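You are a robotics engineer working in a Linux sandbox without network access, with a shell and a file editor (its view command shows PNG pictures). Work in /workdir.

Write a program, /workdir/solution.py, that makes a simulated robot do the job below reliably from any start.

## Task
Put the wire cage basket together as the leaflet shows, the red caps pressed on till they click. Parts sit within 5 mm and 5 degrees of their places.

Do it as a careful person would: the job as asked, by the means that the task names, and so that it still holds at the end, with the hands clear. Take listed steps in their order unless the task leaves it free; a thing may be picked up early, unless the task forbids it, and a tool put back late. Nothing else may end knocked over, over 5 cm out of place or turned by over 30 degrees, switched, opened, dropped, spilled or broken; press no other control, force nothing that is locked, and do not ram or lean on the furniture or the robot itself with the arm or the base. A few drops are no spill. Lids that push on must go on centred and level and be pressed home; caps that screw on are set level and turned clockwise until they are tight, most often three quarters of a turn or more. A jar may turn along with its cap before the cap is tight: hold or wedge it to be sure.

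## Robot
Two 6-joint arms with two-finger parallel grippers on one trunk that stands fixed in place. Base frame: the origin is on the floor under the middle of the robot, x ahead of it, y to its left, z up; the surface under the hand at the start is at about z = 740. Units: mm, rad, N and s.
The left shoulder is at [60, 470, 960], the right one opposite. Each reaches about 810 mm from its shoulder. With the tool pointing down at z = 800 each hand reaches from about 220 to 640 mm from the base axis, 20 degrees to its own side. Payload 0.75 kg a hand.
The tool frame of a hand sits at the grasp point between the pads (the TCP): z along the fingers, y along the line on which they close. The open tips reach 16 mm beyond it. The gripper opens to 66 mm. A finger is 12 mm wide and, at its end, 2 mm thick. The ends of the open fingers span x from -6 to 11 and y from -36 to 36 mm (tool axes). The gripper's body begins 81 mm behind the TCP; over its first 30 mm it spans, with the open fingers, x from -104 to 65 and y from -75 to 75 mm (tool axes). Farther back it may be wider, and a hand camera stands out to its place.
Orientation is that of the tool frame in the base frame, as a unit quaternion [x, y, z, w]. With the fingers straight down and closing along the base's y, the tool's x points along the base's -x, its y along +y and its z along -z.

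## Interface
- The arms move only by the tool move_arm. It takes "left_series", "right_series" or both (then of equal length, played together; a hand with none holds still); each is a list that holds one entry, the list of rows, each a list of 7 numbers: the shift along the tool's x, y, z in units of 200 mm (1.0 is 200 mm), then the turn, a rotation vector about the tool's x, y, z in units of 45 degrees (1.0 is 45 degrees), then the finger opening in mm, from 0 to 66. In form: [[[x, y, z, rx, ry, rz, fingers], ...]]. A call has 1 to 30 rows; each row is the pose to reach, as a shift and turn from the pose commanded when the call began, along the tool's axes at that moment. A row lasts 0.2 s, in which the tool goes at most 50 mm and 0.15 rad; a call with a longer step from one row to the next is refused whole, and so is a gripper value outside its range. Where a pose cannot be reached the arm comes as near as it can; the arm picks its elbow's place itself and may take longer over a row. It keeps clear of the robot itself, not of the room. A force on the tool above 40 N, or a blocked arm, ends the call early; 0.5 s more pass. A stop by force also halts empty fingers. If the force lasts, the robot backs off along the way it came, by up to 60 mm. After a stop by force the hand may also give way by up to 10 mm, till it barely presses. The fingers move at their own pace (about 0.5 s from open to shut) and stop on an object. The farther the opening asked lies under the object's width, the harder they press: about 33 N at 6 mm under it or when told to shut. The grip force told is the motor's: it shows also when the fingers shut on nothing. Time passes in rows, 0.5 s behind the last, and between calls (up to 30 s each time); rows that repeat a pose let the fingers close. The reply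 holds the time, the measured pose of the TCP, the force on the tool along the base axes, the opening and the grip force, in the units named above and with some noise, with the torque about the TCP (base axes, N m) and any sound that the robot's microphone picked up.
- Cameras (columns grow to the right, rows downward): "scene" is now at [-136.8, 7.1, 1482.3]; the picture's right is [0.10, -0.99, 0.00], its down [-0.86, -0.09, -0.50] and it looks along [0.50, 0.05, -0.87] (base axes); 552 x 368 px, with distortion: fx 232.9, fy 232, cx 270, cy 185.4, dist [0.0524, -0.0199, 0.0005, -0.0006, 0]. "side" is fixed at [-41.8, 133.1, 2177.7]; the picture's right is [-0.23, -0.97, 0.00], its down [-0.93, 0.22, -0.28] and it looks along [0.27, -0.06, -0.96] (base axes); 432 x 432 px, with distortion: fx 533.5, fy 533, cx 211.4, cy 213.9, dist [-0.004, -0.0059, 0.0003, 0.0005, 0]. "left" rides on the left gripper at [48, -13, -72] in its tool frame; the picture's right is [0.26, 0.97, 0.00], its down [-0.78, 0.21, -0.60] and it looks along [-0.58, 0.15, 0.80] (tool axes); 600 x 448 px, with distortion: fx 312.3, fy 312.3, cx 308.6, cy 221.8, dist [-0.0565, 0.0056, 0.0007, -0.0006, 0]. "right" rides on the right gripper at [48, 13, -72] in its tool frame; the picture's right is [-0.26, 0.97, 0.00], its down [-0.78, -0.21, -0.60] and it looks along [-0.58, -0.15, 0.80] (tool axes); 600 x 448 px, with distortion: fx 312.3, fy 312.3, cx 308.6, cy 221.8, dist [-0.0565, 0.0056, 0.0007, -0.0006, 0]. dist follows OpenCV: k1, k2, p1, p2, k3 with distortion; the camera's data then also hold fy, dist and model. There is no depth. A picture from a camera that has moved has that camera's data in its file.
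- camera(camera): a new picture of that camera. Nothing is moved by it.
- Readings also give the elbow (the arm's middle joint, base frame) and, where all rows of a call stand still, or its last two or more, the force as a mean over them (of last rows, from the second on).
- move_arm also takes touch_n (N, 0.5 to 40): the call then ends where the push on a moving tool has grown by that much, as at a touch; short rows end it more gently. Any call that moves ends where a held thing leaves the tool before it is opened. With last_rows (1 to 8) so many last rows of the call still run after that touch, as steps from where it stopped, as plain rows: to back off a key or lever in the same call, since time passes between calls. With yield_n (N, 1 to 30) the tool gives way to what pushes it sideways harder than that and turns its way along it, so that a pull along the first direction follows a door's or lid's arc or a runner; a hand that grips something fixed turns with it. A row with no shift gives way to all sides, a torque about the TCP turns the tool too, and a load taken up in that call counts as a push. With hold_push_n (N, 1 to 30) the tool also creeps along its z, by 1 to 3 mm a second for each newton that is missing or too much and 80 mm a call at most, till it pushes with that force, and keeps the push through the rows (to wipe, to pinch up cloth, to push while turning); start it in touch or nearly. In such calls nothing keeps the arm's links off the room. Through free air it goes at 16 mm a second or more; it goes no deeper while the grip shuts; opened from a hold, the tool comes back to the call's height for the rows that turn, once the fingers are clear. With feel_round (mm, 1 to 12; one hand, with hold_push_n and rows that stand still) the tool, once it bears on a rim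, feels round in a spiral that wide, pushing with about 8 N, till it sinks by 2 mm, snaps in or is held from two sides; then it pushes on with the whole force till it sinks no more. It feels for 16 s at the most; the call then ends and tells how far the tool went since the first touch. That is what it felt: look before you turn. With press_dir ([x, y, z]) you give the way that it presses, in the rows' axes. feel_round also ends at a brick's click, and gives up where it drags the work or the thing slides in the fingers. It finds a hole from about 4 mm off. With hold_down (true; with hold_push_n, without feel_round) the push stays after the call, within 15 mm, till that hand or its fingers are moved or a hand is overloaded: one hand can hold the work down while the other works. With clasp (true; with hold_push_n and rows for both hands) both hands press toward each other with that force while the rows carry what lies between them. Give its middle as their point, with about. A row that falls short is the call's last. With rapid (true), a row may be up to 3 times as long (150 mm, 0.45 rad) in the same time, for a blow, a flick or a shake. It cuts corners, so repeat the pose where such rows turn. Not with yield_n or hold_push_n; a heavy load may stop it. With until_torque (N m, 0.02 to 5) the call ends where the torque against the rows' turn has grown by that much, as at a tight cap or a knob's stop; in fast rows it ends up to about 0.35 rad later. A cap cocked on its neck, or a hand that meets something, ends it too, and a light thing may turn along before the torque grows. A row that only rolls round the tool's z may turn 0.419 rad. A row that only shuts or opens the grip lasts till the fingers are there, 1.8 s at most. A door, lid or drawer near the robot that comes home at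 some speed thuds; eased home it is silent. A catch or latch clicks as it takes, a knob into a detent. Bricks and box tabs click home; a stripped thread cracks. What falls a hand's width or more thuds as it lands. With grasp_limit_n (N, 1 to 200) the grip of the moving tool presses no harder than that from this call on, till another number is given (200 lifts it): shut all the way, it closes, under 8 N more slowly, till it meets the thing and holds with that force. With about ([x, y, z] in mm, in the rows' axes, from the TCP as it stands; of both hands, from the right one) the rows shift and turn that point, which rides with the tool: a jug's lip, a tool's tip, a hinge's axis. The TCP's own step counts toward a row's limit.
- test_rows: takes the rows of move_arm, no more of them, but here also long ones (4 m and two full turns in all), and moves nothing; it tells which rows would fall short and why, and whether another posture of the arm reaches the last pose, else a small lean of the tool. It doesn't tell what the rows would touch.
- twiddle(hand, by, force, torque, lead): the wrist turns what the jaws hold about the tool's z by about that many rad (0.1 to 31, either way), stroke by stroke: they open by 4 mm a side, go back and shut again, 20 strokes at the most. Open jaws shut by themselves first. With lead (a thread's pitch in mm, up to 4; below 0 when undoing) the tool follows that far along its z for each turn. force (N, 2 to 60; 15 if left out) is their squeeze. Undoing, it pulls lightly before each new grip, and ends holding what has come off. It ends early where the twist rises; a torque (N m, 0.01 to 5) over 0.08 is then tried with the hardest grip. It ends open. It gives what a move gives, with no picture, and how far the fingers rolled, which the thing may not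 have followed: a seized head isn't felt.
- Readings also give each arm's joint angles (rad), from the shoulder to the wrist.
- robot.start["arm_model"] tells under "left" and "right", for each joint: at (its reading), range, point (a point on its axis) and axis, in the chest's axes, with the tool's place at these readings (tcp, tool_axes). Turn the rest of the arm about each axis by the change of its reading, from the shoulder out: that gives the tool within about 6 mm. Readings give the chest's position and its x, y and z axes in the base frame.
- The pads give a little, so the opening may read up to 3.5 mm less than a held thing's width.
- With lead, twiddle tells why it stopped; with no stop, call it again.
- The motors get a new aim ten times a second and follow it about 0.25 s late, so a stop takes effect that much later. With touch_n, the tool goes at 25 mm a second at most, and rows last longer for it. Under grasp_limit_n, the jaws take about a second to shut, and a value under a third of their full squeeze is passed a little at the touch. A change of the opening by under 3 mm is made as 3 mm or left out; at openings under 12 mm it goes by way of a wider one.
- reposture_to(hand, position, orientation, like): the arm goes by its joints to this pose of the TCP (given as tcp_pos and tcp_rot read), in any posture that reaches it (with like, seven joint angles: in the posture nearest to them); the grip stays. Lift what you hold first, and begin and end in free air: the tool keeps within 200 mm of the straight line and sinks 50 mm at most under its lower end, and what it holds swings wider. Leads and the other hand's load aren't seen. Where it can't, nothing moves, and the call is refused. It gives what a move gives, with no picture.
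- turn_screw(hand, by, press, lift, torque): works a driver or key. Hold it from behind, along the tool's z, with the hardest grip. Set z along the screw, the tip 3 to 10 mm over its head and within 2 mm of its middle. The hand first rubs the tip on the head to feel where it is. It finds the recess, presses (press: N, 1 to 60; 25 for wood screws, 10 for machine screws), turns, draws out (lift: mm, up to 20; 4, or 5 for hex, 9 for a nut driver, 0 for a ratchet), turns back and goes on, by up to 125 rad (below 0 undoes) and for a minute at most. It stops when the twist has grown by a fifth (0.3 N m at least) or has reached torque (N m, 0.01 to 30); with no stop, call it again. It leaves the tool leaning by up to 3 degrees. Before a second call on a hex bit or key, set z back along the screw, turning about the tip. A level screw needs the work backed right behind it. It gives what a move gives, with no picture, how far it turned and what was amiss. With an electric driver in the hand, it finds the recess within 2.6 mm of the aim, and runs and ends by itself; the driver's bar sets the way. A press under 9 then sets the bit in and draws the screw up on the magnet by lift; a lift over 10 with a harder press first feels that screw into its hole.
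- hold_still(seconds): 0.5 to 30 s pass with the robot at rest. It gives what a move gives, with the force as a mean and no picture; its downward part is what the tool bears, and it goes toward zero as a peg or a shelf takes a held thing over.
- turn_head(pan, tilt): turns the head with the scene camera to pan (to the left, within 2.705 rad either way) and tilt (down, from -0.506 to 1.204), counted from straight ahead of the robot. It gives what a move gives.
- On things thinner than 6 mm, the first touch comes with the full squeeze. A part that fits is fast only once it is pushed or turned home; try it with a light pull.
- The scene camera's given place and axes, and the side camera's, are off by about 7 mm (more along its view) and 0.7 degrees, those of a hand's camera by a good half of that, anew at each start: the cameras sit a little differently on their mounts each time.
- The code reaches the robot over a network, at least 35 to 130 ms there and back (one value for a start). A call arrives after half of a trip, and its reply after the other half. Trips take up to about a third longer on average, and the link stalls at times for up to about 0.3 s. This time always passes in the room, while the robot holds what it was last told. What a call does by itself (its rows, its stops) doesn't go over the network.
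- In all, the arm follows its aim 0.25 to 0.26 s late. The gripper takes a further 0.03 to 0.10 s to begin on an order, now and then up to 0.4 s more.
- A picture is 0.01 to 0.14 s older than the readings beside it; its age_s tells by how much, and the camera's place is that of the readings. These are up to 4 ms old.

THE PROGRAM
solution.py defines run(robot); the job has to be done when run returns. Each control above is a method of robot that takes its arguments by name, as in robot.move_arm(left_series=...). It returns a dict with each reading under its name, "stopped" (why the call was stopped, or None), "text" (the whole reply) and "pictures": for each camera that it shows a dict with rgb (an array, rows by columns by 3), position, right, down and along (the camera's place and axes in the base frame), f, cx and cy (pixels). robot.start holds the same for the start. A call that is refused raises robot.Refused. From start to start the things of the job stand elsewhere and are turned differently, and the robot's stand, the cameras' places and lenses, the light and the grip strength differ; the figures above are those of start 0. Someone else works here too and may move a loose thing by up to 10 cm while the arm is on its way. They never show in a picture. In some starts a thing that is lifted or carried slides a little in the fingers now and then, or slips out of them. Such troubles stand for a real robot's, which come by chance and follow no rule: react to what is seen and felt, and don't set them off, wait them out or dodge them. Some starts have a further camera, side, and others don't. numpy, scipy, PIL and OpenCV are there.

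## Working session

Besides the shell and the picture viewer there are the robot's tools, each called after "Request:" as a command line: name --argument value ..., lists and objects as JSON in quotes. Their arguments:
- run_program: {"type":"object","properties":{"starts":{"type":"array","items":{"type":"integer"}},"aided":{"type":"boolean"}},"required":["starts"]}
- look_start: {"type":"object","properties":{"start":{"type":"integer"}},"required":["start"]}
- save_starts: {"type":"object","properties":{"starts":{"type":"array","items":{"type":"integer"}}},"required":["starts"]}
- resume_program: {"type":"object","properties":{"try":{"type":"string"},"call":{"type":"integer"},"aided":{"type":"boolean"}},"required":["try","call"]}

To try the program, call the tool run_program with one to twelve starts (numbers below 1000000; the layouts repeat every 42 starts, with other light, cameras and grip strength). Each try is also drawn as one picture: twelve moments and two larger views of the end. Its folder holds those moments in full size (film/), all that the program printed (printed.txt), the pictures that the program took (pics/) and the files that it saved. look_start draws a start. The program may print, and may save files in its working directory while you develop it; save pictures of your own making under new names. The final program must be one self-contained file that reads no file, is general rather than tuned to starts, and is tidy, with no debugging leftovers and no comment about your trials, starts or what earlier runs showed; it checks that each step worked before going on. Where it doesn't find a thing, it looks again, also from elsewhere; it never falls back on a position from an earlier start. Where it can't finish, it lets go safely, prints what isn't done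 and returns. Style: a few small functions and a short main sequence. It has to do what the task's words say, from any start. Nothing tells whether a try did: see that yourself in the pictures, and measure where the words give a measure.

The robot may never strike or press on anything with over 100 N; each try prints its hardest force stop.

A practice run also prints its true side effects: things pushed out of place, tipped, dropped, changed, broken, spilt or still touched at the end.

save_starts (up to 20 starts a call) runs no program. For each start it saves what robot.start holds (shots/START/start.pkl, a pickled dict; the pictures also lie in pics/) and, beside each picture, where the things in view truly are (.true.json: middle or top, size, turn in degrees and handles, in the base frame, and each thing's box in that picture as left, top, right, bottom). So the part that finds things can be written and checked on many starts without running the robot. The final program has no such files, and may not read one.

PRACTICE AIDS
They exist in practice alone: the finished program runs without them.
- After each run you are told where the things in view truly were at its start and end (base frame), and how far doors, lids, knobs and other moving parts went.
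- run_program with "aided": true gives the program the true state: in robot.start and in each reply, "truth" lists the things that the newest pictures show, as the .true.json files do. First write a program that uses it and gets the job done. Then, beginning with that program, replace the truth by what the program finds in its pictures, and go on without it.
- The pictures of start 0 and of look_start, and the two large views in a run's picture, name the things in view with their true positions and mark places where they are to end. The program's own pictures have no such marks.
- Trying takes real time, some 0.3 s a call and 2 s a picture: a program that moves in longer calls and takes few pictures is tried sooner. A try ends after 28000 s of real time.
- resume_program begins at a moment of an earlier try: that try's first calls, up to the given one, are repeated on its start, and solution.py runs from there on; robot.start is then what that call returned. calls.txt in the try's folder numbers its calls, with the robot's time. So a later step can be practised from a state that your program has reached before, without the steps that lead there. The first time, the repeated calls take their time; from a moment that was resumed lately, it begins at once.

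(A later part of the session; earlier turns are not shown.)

View /tmp/m.png

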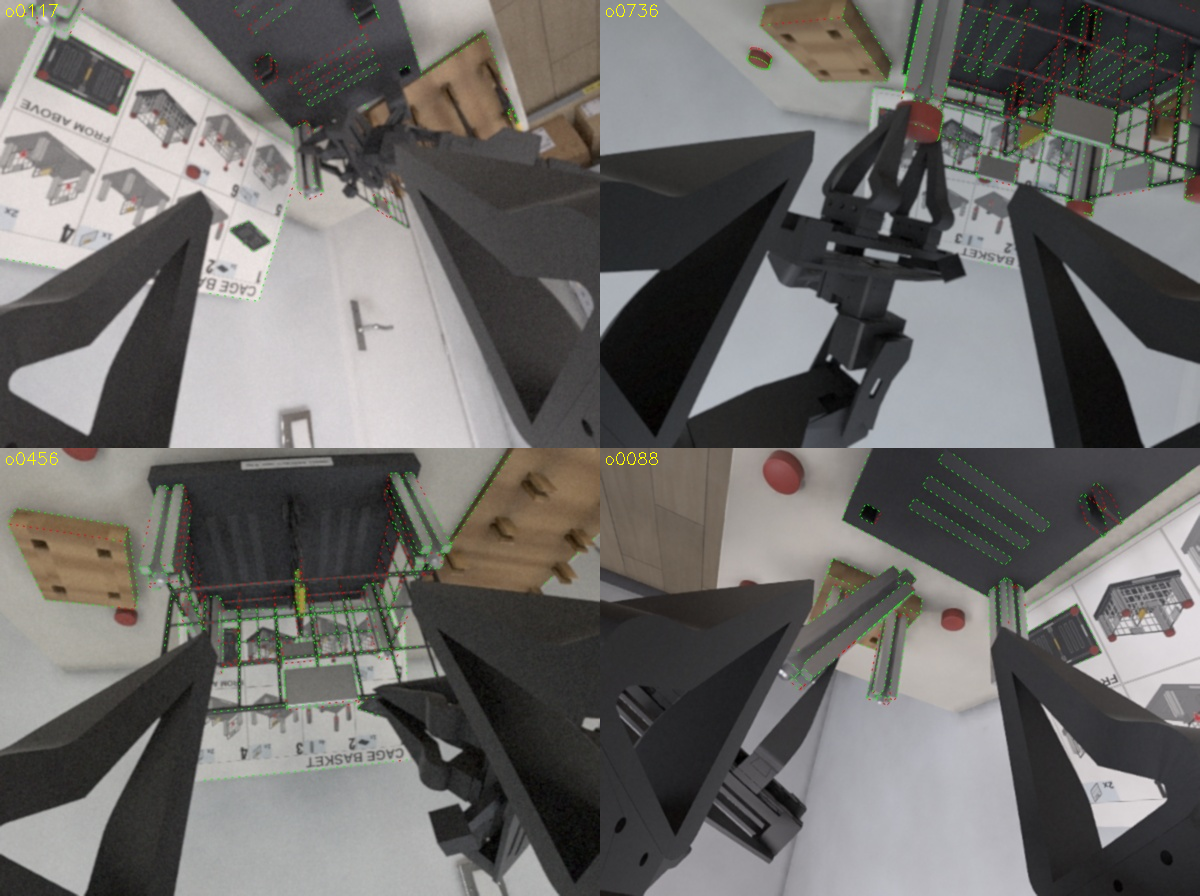

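```bash
cd /workdir; ls; ls dev dev/src; wc dev/src/*
```

```text
dev
pics
runs
shots
solution.py
start0
dev:
base0.py
build.py
c1.py
d1.py
dbg.py
dry.py
e1.py
ex10.py
ex2.py
ex3.py
ex4.py
ex5.py
ex6.py
ex7.py
ex8.py
ex9.py
f1.py
f2.py
fill_layouts.py
findtest.py
g2.py
g3.py
geo.py
hooks.py
j1.py
j2.py
j3.py
j4.py
j5.py
j6.py
k1.py
layouts.pkl
layouts.py
lg.sh
lib.py
m1.py
m2.py
mont.py
old
plantest.py
poses.pkl
r1.py
reach.py
replay.py
s1.py
s2.py
src
sub.py
t1.py
t2.py
t3.py
topv.py

dev/src:
00_head.py
10_kin.py
20_shape.py
25_things.py
30_view.py
40_filter.py
50_arm.py
60_room.py
65_find.py
68_route.py
70_plan.py
75_survey.py
80_skills.py
90_main.py
   62   202  1638 dev/src/00_head.py
   39   265  1894 dev/src/10_kin.py
   52   290  2227 dev/src/20_shape.py
  157  1220  8290 dev/src/25_things.py
  118   877  6890 dev/src/30_view.py
  149   892  7768 dev/src/40_filter.py
  171  1081  9057 dev/src/50_arm.py
  106   542  4879 dev/src/60_room.py
   55   410  3206 dev/src/65_find.py
   67   411  3208 dev/src/68_route.py
  153  1128  8498 dev/src/70_plan.py
   68   389  3232 dev/src/75_survey.py
  203  1066  8734 dev/src/80_skills.py
   93   532  4118 dev/src/90_main.py
 1493  9305 73639 total
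```

```bash
cd /workdir/dev/src; cat 00_head.py 10_kin.py 20_shape.py 25_things.py 30_view.py
```

```text
"""Puts the wire cage basket together: posts, divider, short panels, long panels, caps."""
import functools
import itertools

import cv2
import numpy as np
from scipy.ndimage import maximum_filter1d
from scipy.sparse.csgraph import dijkstra
from scipy.spatial import ConvexHull
from scipy.spatial.transform import Rotation

TABLE = 740.0
DEG = np.pi / 180


# ---------------------------------------------------------------- poses (4 x 4 matrices, mm and rad)

def shift(x=0.0, y=0.0, z=0.0):
    pose = np.eye(4)
    pose[:3, 3] = x, y, z
    return pose


def turn(axis, angle):
    i, j = {'x': (1, 2), 'y': (2, 0), 'z': (0, 1)}[axis]
    pose = np.eye(4) + np.zeros(np.shape(angle) + (1, 1))
    pose[..., i, i] = pose[..., j, j] = np.cos(angle)
    pose[..., j, i], pose[..., i, j] = np.sin(angle), -np.sin(angle)
    return pose


def make_pose(axes, place):
    pose = shift(*place)
    pose[:3, :3] = axes
    return pose


def inverse(pose):
    return make_pose(pose[:3, :3].T, -pose[:3, 3] @ pose[:3, :3])


def from_step(step):
    return make_pose(cv2.Rodrigues(np.array(step[3:], float))[0], step[:3])


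def to_step(pose):
    return np.r_[pose[:3, 3], Rotation.from_matrix(pose[:3, :3]).as_rotvec()]


def apply(pose, points):
    return np.asarray(points) @ pose[:3, :3].T + pose[:3, 3]


def unit(vectors):
    return vectors / (np.linalg.norm(vectors, axis=-1, keepdims=True) + 1e-12)


def twists(pose):
    """The base-frame motions (v, w) that go with shifts along and turns about a pose's own axes."""
    axes = pose[:3, :3]
    return np.block([[axes, np.cross(pose[:3, 3], axes.T).T], [np.zeros((3, 3)), axes]])


# ---------------------------------------------------------------- arm kinematics

UPPER_ARM, FOREARM, HAND = np.hypot(300, 60), 300.0, 199.8
CRANK = np.arctan2(60, 300)
JOINT_AXES = 'zyyzyz'


def joint_frames(shoulder, q):
    """The frames of the six joints, and last the tool's."""
    frames, pose = [], shift(*shoulder)
    for axis, angle, length in zip(JOINT_AXES, q + [0, CRANK, -CRANK, 0, 0, 0], (0, UPPER_ARM, FOREARM, 0, 0, HAND)):
        frames.append(pose @ turn(axis, angle))
        pose = frames[-1] @ shift(z=length)
    return frames + [pose]


def joints_for(tools):
    """The joint angles that reach tool poses from the shoulder, elbow up; out of reach, those of the stretched arm."""
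    x, y, z = np.moveaxis(tools[..., :3, 3] - HAND * tools[..., :3, 2], -1, 0)
    bend = np.arccos(np.clip((x * x + y * y + z * z - UPPER_ARM ** 2 - FOREARM ** 2) / (2 * UPPER_ARM * FOREARM), -1, 1))
    heading = np.arctan2(y, x)
    lean = np.arctan2(np.hypot(x, y), z) - np.arctan2(FOREARM * np.sin(bend), UPPER_ARM + FOREARM * np.cos(bend))
    rest = np.moveaxis(turn('y', -lean - bend) @ turn('z', -heading) @ tools, (-2, -1), (0, 1))
    return np.stack([heading, lean - CRANK, bend + CRANK, np.arctan2(rest[1, 2], rest[0, 2]),
                     np.arccos(np.clip(rest[2, 2], -1, 1)), np.arctan2(rest[2, 1], -rest[2, 0])], -1)


def joint_twists(frames, point):
    """How a point that rides with the tool shifts, and how the tool turns, per radian of each joint."""
    axes = np.array([frame[:3, 'xyz'.index(axis)] for frame, axis in zip(frames, JOINT_AXES)])
    return np.c_[np.cross(axes, point - np.array(frames)[:6, :3, 3]), axes].T


def miss(pose, goal, point):
    """The shift of a point that rides with a pose, and the turn, that bring the pose to a goal."""
    motion = goal @ inverse(pose)
    return np.r_[apply(motion, point) - point, to_step(motion)[3:]]


# ---------------------------------------------------------------- shapes

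ANY, BLACK, DARKER, LIGHTER, RED, WIRE = range(6)   # how the inside of an outline differs from its background


def rectangle(x0, x1, y0, y1, z):
    return np.array([[x0, y0, z], [x1, y0, z], [x1, y1, z], [x0, y1, z]], float)


def circle(radius, z, corners=24):
    angles = np.arange(corners) * 2 * np.pi / corners
    return np.c_[radius * np.cos(angles), radius * np.sin(angles), np.full(corners, z)]


class Shape:
    """Edges to look for and convex solids that hide what lies behind them, in a thing's own frame.

    An edge is a row: its two ends, a vector across each face that meets there, its tone and its radius.
    """

    def __init__(self):
        self.edges, self.solids = np.zeros((0, 14)), []

    def _add(self, a, b, across, other_across, tone, radius=0.0):
        self.edges = np.r_[self.edges, np.c_[a, b, across, other_across, np.tile([tone, radius], (len(a), 1))]]

    def solid(self, *rings, tone=ANY):
        corners = np.concatenate(rings)
        middle = corners.mean(0)
        planes = np.unique(ConvexHull(corners).equations.round(5), axis=0)
        self.solids.append((planes, middle, np.linalg.norm(corners - middle, axis=1).max()))
        if tone is None:
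            return self
        mids = [(ring + np.roll(ring, -1, 0)) / 2 for ring in rings]
        mids = [2 * mids[0].mean(0) - mids[0], *mids, 2 * mids[-1].mean(0) - mids[-1]]
        for k, ring in enumerate(rings):
            self._add(ring, np.roll(ring, -1, 0), mids[k] - mids[k + 1], mids[k + 2] - mids[k + 1], tone)
        for low, high in zip(rings, rings[1:]):
            mid = (low + high) / 2
            self._add(low, high, np.roll(mid, 1, 0) - mid, np.roll(mid, -1, 0) - mid, tone)
        return self

    def box(self, x0, x1, y0, y1, z0, z1, tone=ANY):
        return self.solid(rectangle(x0, x1, y0, y1, z0), rectangle(x0, x1, y0, y1, z1), tone=tone)

    def patch(self, ring, tone):
        across = 2 * ring.mean(0) - ring - np.roll(ring, -1, 0)
        self._add(ring, np.roll(ring, -1, 0), across, across, tone)

    def wire(self, a, b, radius, to_next):
        self._add([a], [b], [to_next], [to_next], WIRE, radius)


def box_points(box, spacing):
    """Points all over the surface of a box (x0, x1, y0, y1, z0, z1)."""
    box = np.reshape(box, (3, 2))
    grid = np.array(list(itertools.product(*(np.linspace(a, b, int((b - a) / spacing) + 2) for a, b in box))))
    return grid[np.any(grid[:, :, None] == box, axis=(1, 2))]


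class Boxes:
    """Boxes to keep clear of, given as pairs of a pose and the boxes in its frame."""

    def __init__(self, placed):
        pairs = [(inverse(pose), box) for pose, boxes in placed for box in np.reshape(boxes, (-1, 3, 2))]
        self.axes = np.float32([pose[:3, :3] for pose, box in pairs])
        self.middle = np.float32([box.mean(1) - pose[:3, 3] for pose, box in pairs])[..., None]
        self.half = np.float32([np.diff(box) / 2 for pose, box in pairs])

    def clearance(self, points):
        return (abs(self.axes @ np.float32(points).T - self.middle) - self.half).max(1).min()


# ---------------------------------------------------------------- the hand

PAD = shift(2.5, 0, 7)   # the middle of the pads in the tool frame
HAND_BULK = [(-26, 20, -77, 77, -104, -79), (-114, 22, -25, 25, -142, -94), (20, 68, -24, 24, -100, -76),
             (-38, 38, -38, 38, -230, -140)]
HAND_POINTS = np.concatenate([box_points(box, 24) for box in HAND_BULK])
FINGER_RINGS = [rectangle(-3, 8, 0, 2, 16.5), rectangle(-17, 19, 1.5, 17, -20), rectangle(-31, 28, 4, 28, -50),
                rectangle(-27, 25, 4, 28, -80)]
FINGER_POINTS = np.concatenate([np.linspace(a, b, 4) for a, b in zip(FINGER_RINGS, FINGER_RINGS[1:])]).reshape(-1, 3)


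def on_fingers(points, width):
    return [(np.array(points) + [0, width / 2, 0]) * [1, side, 1] for side in (-1, 1)]


@functools.lru_cache(32)
def hand_points(width):
    return np.concatenate([HAND_POINTS, *on_fingers(FINGER_POINTS, width)])


@functools.lru_cache(32)
def hand_bulk(width):
    slices = [finger[k:k + 8] for finger in on_fingers(FINGER_POINTS, width) for k in (0, 4, 8, 16, 20)]
    slices += on_fingers(FINGER_POINTS[24:], width)
    return HAND_BULK + [np.c_[piece.min(0), piece.max(0)].ravel() for piece in slices]


@functools.cache
def finger_shape(width, outline=False):
    """The fingers at an opening: with the edges that the hand's camera sees, or as a screen only."""
    shape, tip = Shape(), [[-2.5, 0, 16.5], [7.55, 0, 16.55], [7.55, 1.55, 16.55], [-2.5, 1.55, 16.5]]
    root = ([[-26.1, 6.55, -49.5], [18.6, 1.55, -19.5], [14.55, 17.85, -19.5], [-20.2, 19.95, -49.5]] if outline
            else [[-31, 6.5, -62], [19, 1.5, -20], [21, 32, -50], [-31, 30, -62]])
    knuckle = [[(x, y, z) for x, z in ((11, -31), (22, -36), (26, -43), (28, -52), (25, -80), (11, -80))] for y in (4, 29)]
    for rings in on_fingers([tip, root], width):
        shape.solid(*rings, tone=BLACK if outline else None)
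        shape.edges = np.r_[shape.edges[:-8], shape.edges[-4:]]
    for rings in on_fingers(knuckle, width):
        shape.solid(*rings, tone=None)
    return shape


def grasp_at(point, yaw, tilt, roll=0):
    """The tool's pose with the pads at a point: pointing down, but for a tilt about the line on which they close
    and a roll of that line."""
    return shift(*point) @ turn('z', yaw * DEG) @ turn('x', roll * DEG) @ turn('y', np.pi - tilt * DEG) @ inverse(PAD)


# ---------------------------------------------------------------- the things

DECK_TOP, CLIP_TOP, TENON, POST_TOP, STUD_TOP, CAP_TOP = 32.0, 68.0, 22.0, 147.0, 155.0, 18.0
SOCKET_X, SOCKET_Y = 128.0, 88.0
CORNERS = list(itertools.product((-1, 1), repeat=2))


class Kind:
    """A sort of thing: its shapes from near and far, its bulk as boxes, and its grasps, each with a cost.

    Its twins are the turns that leave it the same.
    """

    def __init__(self, name, near, bulk, far=None, width=0, twins=2, grasps=()):
        self.name, self.near, self.far, self.width = name, near, far or near, width
        self.bulk = np.reshape(bulk, (-1, 3, 2)).astype(float)
        self.middle = self.bulk[0].mean(1)
        self.twins = [turn('z', 2 * np.pi * k / twins) for k in range(twins)]
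        self.points = box_points(self.bulk[0], 16)
        own = Boxes([(np.eye(4), bulk)])
        self.grasps = [(grasp, cost) for grasp, cost in grasps if own.clearance(apply(grasp, HAND_POINTS)) > 5]

    def shape_from(self, mm_per_pixel):
        return self.near if mm_per_pixel < 1.7 else self.far


def deck_kind():
    shape = Shape().box(-150, 150, -110, 110, 0, DECK_TOP, BLACK)
    for sx, sy in CORNERS:
        shape.patch(rectangle(-8.2, 8.2, -8.2, 8.2, DECK_TOP) + [sx * SOCKET_X, sy * SOCKET_Y, 0], DARKER)
        cheek = ((3.5, DECK_TOP), (3.5, 59), (7.3, CLIP_TOP))
        shape.solid(*(rectangle(x, 8.3, 59, 81, z) * [sx, sy, 1] for x, z in cheek), tone=DARKER)
    for x in (-95, -70, -45, 45, 70, 95):
        shape.patch(rectangle(x - 5.7, x + 5.7, -59.9, 59.9, DECK_TOP + 0.8), LIGHTER)
    return Kind('deck', shape, [(-150, 150, -110, 110, 0, DECK_TOP), (-9, 9, 59, 81, 0, CLIP_TOP), (-9, 9, -81, -59, 0, CLIP_TOP)])


def post_kind():
    near = Shape().box(-6, 6, -6, 6, TENON, POST_TOP).box(-6.5, 6.5, -6.5, 6.5, 0, TENON + 1)
    near.solid(circle(3.8, POST_TOP, 8), circle(3.8, STUD_TOP, 8), tone=None)
    for sx, sy in CORNERS:
        near.solid(*(rectangle(w, 14, w, 14, z) * [sx, sy, 1] for w, z in ((3.65, TENON), (3.65, 140), (6.1, POST_TOP))))
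    far = Shape().box(-14, 14, -14, 14, TENON, POST_TOP).box(-6.5, 6.5, -6.5, 6.5, 0, TENON + 1)
    grasps = [(grasp_at((0, 0, z), 0, tilt), ((tilt - 20) / 50) ** 2 + ((z - 80) / 32) ** 2)
              for z in (125, 100, 75, 50) for tilt in range(-130, 131, 10)]
    return Kind('post', near, (-14, 14, -14, 14, 0, STUD_TOP), far, 28, 4, grasps)


def panel_kind(name, length, height, cells):
    shape, end, top = Shape().box(-26, 26, -3, 3, height - 31, height), length / 2 - 2.5, height - 2.5
    for k, x in enumerate(np.linspace(-end, end, cells + 1)):
        shape.wire((x, 0, 9), (x, 0, height - 9), 1.5 if k % cells else 2.5, (30, 0, 0))
    for k, z in enumerate(np.linspace(2.5, top, 4)):
        shape.wire((6 - end, 0, z), (end - 6, 0, z), 1.5 if k % 3 else 2.5, (0, 0, 40 if k < 3 else 200))
    grasps = [(grasp_at((0, 0, height - 14), 0, tilt), (tilt / 45) ** 2) for tilt in range(-40, 41, 8)]
    grasps += [(grasp_at((-17, 0, height - 11), 0, tilt), 0.5 + (tilt / 45) ** 2) for tilt in range(24, 73, 8)]
    spots = [x for x in np.linspace(-end, end, 2 * cells + 1)[1::2] if 40 < abs(x) < 70]
    grasps += [(grasp_at((x - 8 * np.sin(tilt * DEG), 0, top), 0, tilt, roll), 2 + (tilt / 40) ** 2 + (roll / 50) ** 2)
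               for x in spots for tilt in range(-36, 37, 12) for roll in range(-72, 73, 12)]
    return Kind(name, shape, (-length / 2, length / 2, -3, 3, 0, height), None, 6, 2, grasps)


def cap_kind():
    shape = Shape().solid(circle(17.4, 0), circle(17.4, 16.3), tone=RED)
    grasps = [(grasp_at((0, 0, 13), 0, tilt), (tilt / 50) ** 2) for tilt in range(-175, 181, 5)]
    return Kind('cap', shape, (-17, 17, -17, 17, 0, CAP_TOP), None, 35, 24, grasps)


def leaflet_kind():
    shape, sheet = Shape(), shift(0, 0, 5.5) @ turn('x', 60 * DEG)
    shape.patch(apply(sheet, rectangle(-210, 210, 0, 300, 0)), ANY)
    shape.solid(*(apply(sheet, rectangle(-210, 210, 0, 300, z)) for z in (-3, -1)), tone=None)
    shape.patch(apply(sheet, rectangle(106, 197, 31, 97, 0)), BLACK)
    shape.patch(apply(sheet, [(-197, 187, 0), (-166, 215, 0), (-105, 191, 0), (-138, 164, 0)]), BLACK)
    return Kind('leaflet', shape, [(-215, 215, z * 0.57 - 5, 195, 0, z + 55) for z in range(0, 260, 54)], twins=1)


DECK, POST, CAP, LEAFLET = deck_kind(), post_kind(), cap_kind(), leaflet_kind()
DIVIDER = panel_kind('divider', 156, 96, 5)
SHORT, LONG = panel_kind('short panel', 162, 123, 5), panel_kind('long panel', 242, 123, 8)
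STAND = Kind('post stand', Shape().box(-62, 62, -66, 66, 0, 30, DARKER), (-62, 62, -66, 66, 0, 30))
RACK_SLOTS = list(zip((DIVIDER, SHORT, SHORT, LONG, LONG), range(-130, 131, 65)))
RACK_CLIPS = [(x - 12, x + 12, y - 9, y + 9, 0, 50) for kind, y in RACK_SLOTS for x in kind.bulk[0, 0] * 0.94]
RACK = Kind('panel rack', Shape().box(-127, 127, -145, 145, 0, 12, DARKER), [(-127, 127, -145, 145, 0, 12)] + RACK_CLIPS, twins=1)
for clip in RACK_CLIPS:
    RACK.near.box(*clip, tone=None)


# ---------------------------------------------------------------- pictures

class View:
    """One picture with its lens."""

    def __init__(self, picture):
        self.image = cv2.GaussianBlur(picture['rgb'].astype(np.float32), (0, 0), 0.7)
        self.size = np.array(self.image.shape[1::-1])
        self.focal = np.array([picture['f'], picture.get('fy', picture['f'])])
        self.centre = np.array([picture['cx'], picture['cy']])
        self.dist = picture.get('dist', np.zeros(5))
        axes = np.array([picture['right'], picture['down'], picture['along']]).T
        self.told = make_pose(Rotation.from_matrix(axes).as_matrix(), picture['position'])
        self.dark = 0.38 * np.percentile(self.image[::4, ::4], 85)
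        self.grain = max(0.4, np.median(np.abs(np.diff(self.image.mean(2), axis=1))))

    def project(self, points):
        """Pixels of points given in the camera's frame."""
        x, y = np.moveaxis(points[..., :2] / np.maximum(points[..., 2:], 1), -1, 0)
        k1, k2, p1, p2, k3 = self.dist
        r2 = np.minimum(x * x + y * y, 3)
        scale = 1 + r2 * (k1 + r2 * (k2 + r2 * k3)) + 2 * p1 * y + 2 * p2 * x
        return np.stack([x * scale + p2 * r2, y * scale + p1 * r2], -1) * self.focal + self.centre

    def shows(self, pixels, margin=4):
        return np.all((pixels > margin) & (pixels < self.size - 1 - margin), axis=-1)

    def colours(self, pixels):
        return cv2.remap(self.image, pixels.astype(np.float32), None, cv2.INTER_LINEAR, borderMode=cv2.BORDER_REPLICATE)


def edge_samples(view, shape, pose):
    """Points along the edges that a shape may show, given its pose in the camera's frame."""
    a, b = apply(pose, shape.edges[:, :3]), apply(pose, shape.edges[:, 3:6])
    for near, far in ((a, b), (b, a)):
        cut = (near[:, 2] < 15) & (far[:, 2] > 15)
        near[cut] += (far - near)[cut] * (15 - near[cut, 2:]) / (far - near)[cut, 2:]
    length = np.linalg.norm(view.project(a) - view.project(b), axis=1) * (a[:, 2] > 14)
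    count = np.ceil(np.minimum(length, 2000) / 7).astype(int)
    edge = np.repeat(np.arange(len(a)), count)
    share = (np.arange(len(edge)) - np.repeat(np.cumsum(count) - count, count) + 0.5) / count[edge]
    share = share * a[edge, 2] / (share * a[edge, 2] + (1 - share) * b[edge, 2])
    point = a[edge] + share[:, None] * (b - a)[edge]
    pixel = view.project(point)
    normal = unit(view.project(point + 0.1 * unit(b - a)[edge]) - pixel)[:, ::-1] * [-1, 1]
    first, second = (np.sum((view.project(point + shape.edges[edge, k:k + 3] @ pose[:3, :3].T / 100) - pixel)
                            * normal, axis=1) * 100 for k in (6, 9))
    normal *= np.where(first + second > 0, -1, 1)[:, None]
    tone, radius = shape.edges[edge, 12:].T
    outline = (first * second >= 0) | (np.minimum(abs(first), abs(second)) < 0.3)
    sharp = np.sum(unit(shape.edges[:, 6:9]) * unit(shape.edges[:, 9:12]), axis=1)[edge] > -0.9
    half_width = radius * view.focal[0] / point[:, 2]
    clear = np.where(outline, np.maximum(abs(first), abs(second)) > 2.5 * sharp,
                     sharp & (np.minimum(abs(first), abs(second)) > 3))
    keep = np.where(tone == WIRE, (half_width > 0.6) & (abs(first) > 2 * half_width + 5), clear) & view.shows(pixel)
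    return select(dict(edge=edge, share=share, point=point, pixel=pixel, normal=normal, half_width=half_width,
                       tone=np.where(outline, tone, ANY), weight=np.minimum(1, length[edge] / 7)), keep)


def contrast_due(view, samples):
    """Which samples should show: wires are dark, and get lost against a dark background."""
    sides = samples['pixel'][:, None] + (samples['half_width'][:, None, None] + 3) * samples['normal'][:, None] * [[-1], [1]]
    return (samples['tone'] != WIRE) | (view.colours(sides).mean(2).min(1) > view.dark)


def select(samples, keep):
    return {key: values[keep] for key, values in samples.items()}


def hidden(points, shape, pose, grow=-0.15):
    """Which points (camera frame) lie behind a shape's solids."""
    result = np.zeros(len(points), bool)
    eye, rays = inverse(pose)[:3, 3], points @ pose[:3, :3]
    directions = unit(rays)
    for planes, middle, radius in shape.solids:
        offset = middle - eye
        near = np.flatnonzero(offset @ offset - np.maximum(directions @ offset, 0) ** 2 < (radius + 2 * abs(grow)) ** 2)
        if len(near):
            rate = rays[near] @ planes[:, :3].T + 1e-9
            meet = -(planes[:, :3] @ eye + planes[:, 3] - grow) / rate
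            enter, leave = np.where(rate < 0, meet, 0).max(1), np.where(rate > 0, meet, 1).min(1)
            result[near[np.maximum(enter, 0) < np.minimum(leave, 1)]] = True
    return result


def edge_response(view, samples, reach):
    """How much the picture looks like each sample's edge, pixel by pixel along the sample's normal."""
    half = np.clip(samples['half_width'], 1.2, 14)
    pad = int(half.max()) + 2
    steps = np.arange(-reach - pad, reach + pad + 1)
    line = samples['pixel'][:, None] + steps[:, None] * samples['normal'][:, None]
    along = samples['normal'][:, None, ::-1] * [-1, 1]
    slope = np.gradient(sum(view.colours(line + k * along) for k in (-2.4, -0.8, 0.8, 2.4)) / 4, axis=1)
    grey, tone = slope.mean(2), samples['tone'][:, None]
    columns = np.arange(len(steps), dtype=np.float32)
    rows = np.repeat(np.arange(len(grey), dtype=np.float32)[:, None], len(steps), 1)
    rise, fall = (cv2.remap(np.maximum(side * grey, 0), (columns + side * half[:, None]).astype(np.float32), rows,
                            cv2.INTER_CUBIC).clip(0) for side in (1, -1))
    response = np.select([tone == BLACK, tone == DARKER, tone == LIGHTER, tone == RED, tone == WIRE],
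                         [grey / 2, grey * 1.5, -grey * 1.5, slope @ np.float32([-0.6, 0.3, 0.3]), np.sqrt(rise * fall) / 1.5],
                         np.hypot(grey, 0.3 * (slope[..., 0] - slope[..., 2])))
    return response[:, pad:-pad] / view.grain


def nearest_edges(response):
    """For each pixel along each normal: the offset of the nearest clear edge, and how sure that edge is."""
    left, right = np.roll(response, 1, 1), np.roll(response, -1, 1)
    peak = (response > left) & (response >= right) & (response > np.maximum(2, 0.35 * maximum_filter1d(response, 9)))
    peak[:, [0, -1]] = False
    columns, last = np.arange(response.shape[1]), response.shape[1] - 1
    before = np.maximum.accumulate(np.where(peak, columns, -999), axis=1)
    after = np.minimum.accumulate(np.where(peak, columns, 999)[:, ::-1], axis=1)[:, ::-1]
    nearest = np.where(columns - before <= after - columns, before, after).clip(0, last)
    offset = columns - last / 2 + 0.5 * (right - left) / np.where(peak, 2 * response - left - right, 1e9)
    sure = peak * response ** 2 / (response ** 2 + 12)
    return np.take_along_axis(offset, nearest, 1), np.take_along_axis(sure, nearest, 1)
```

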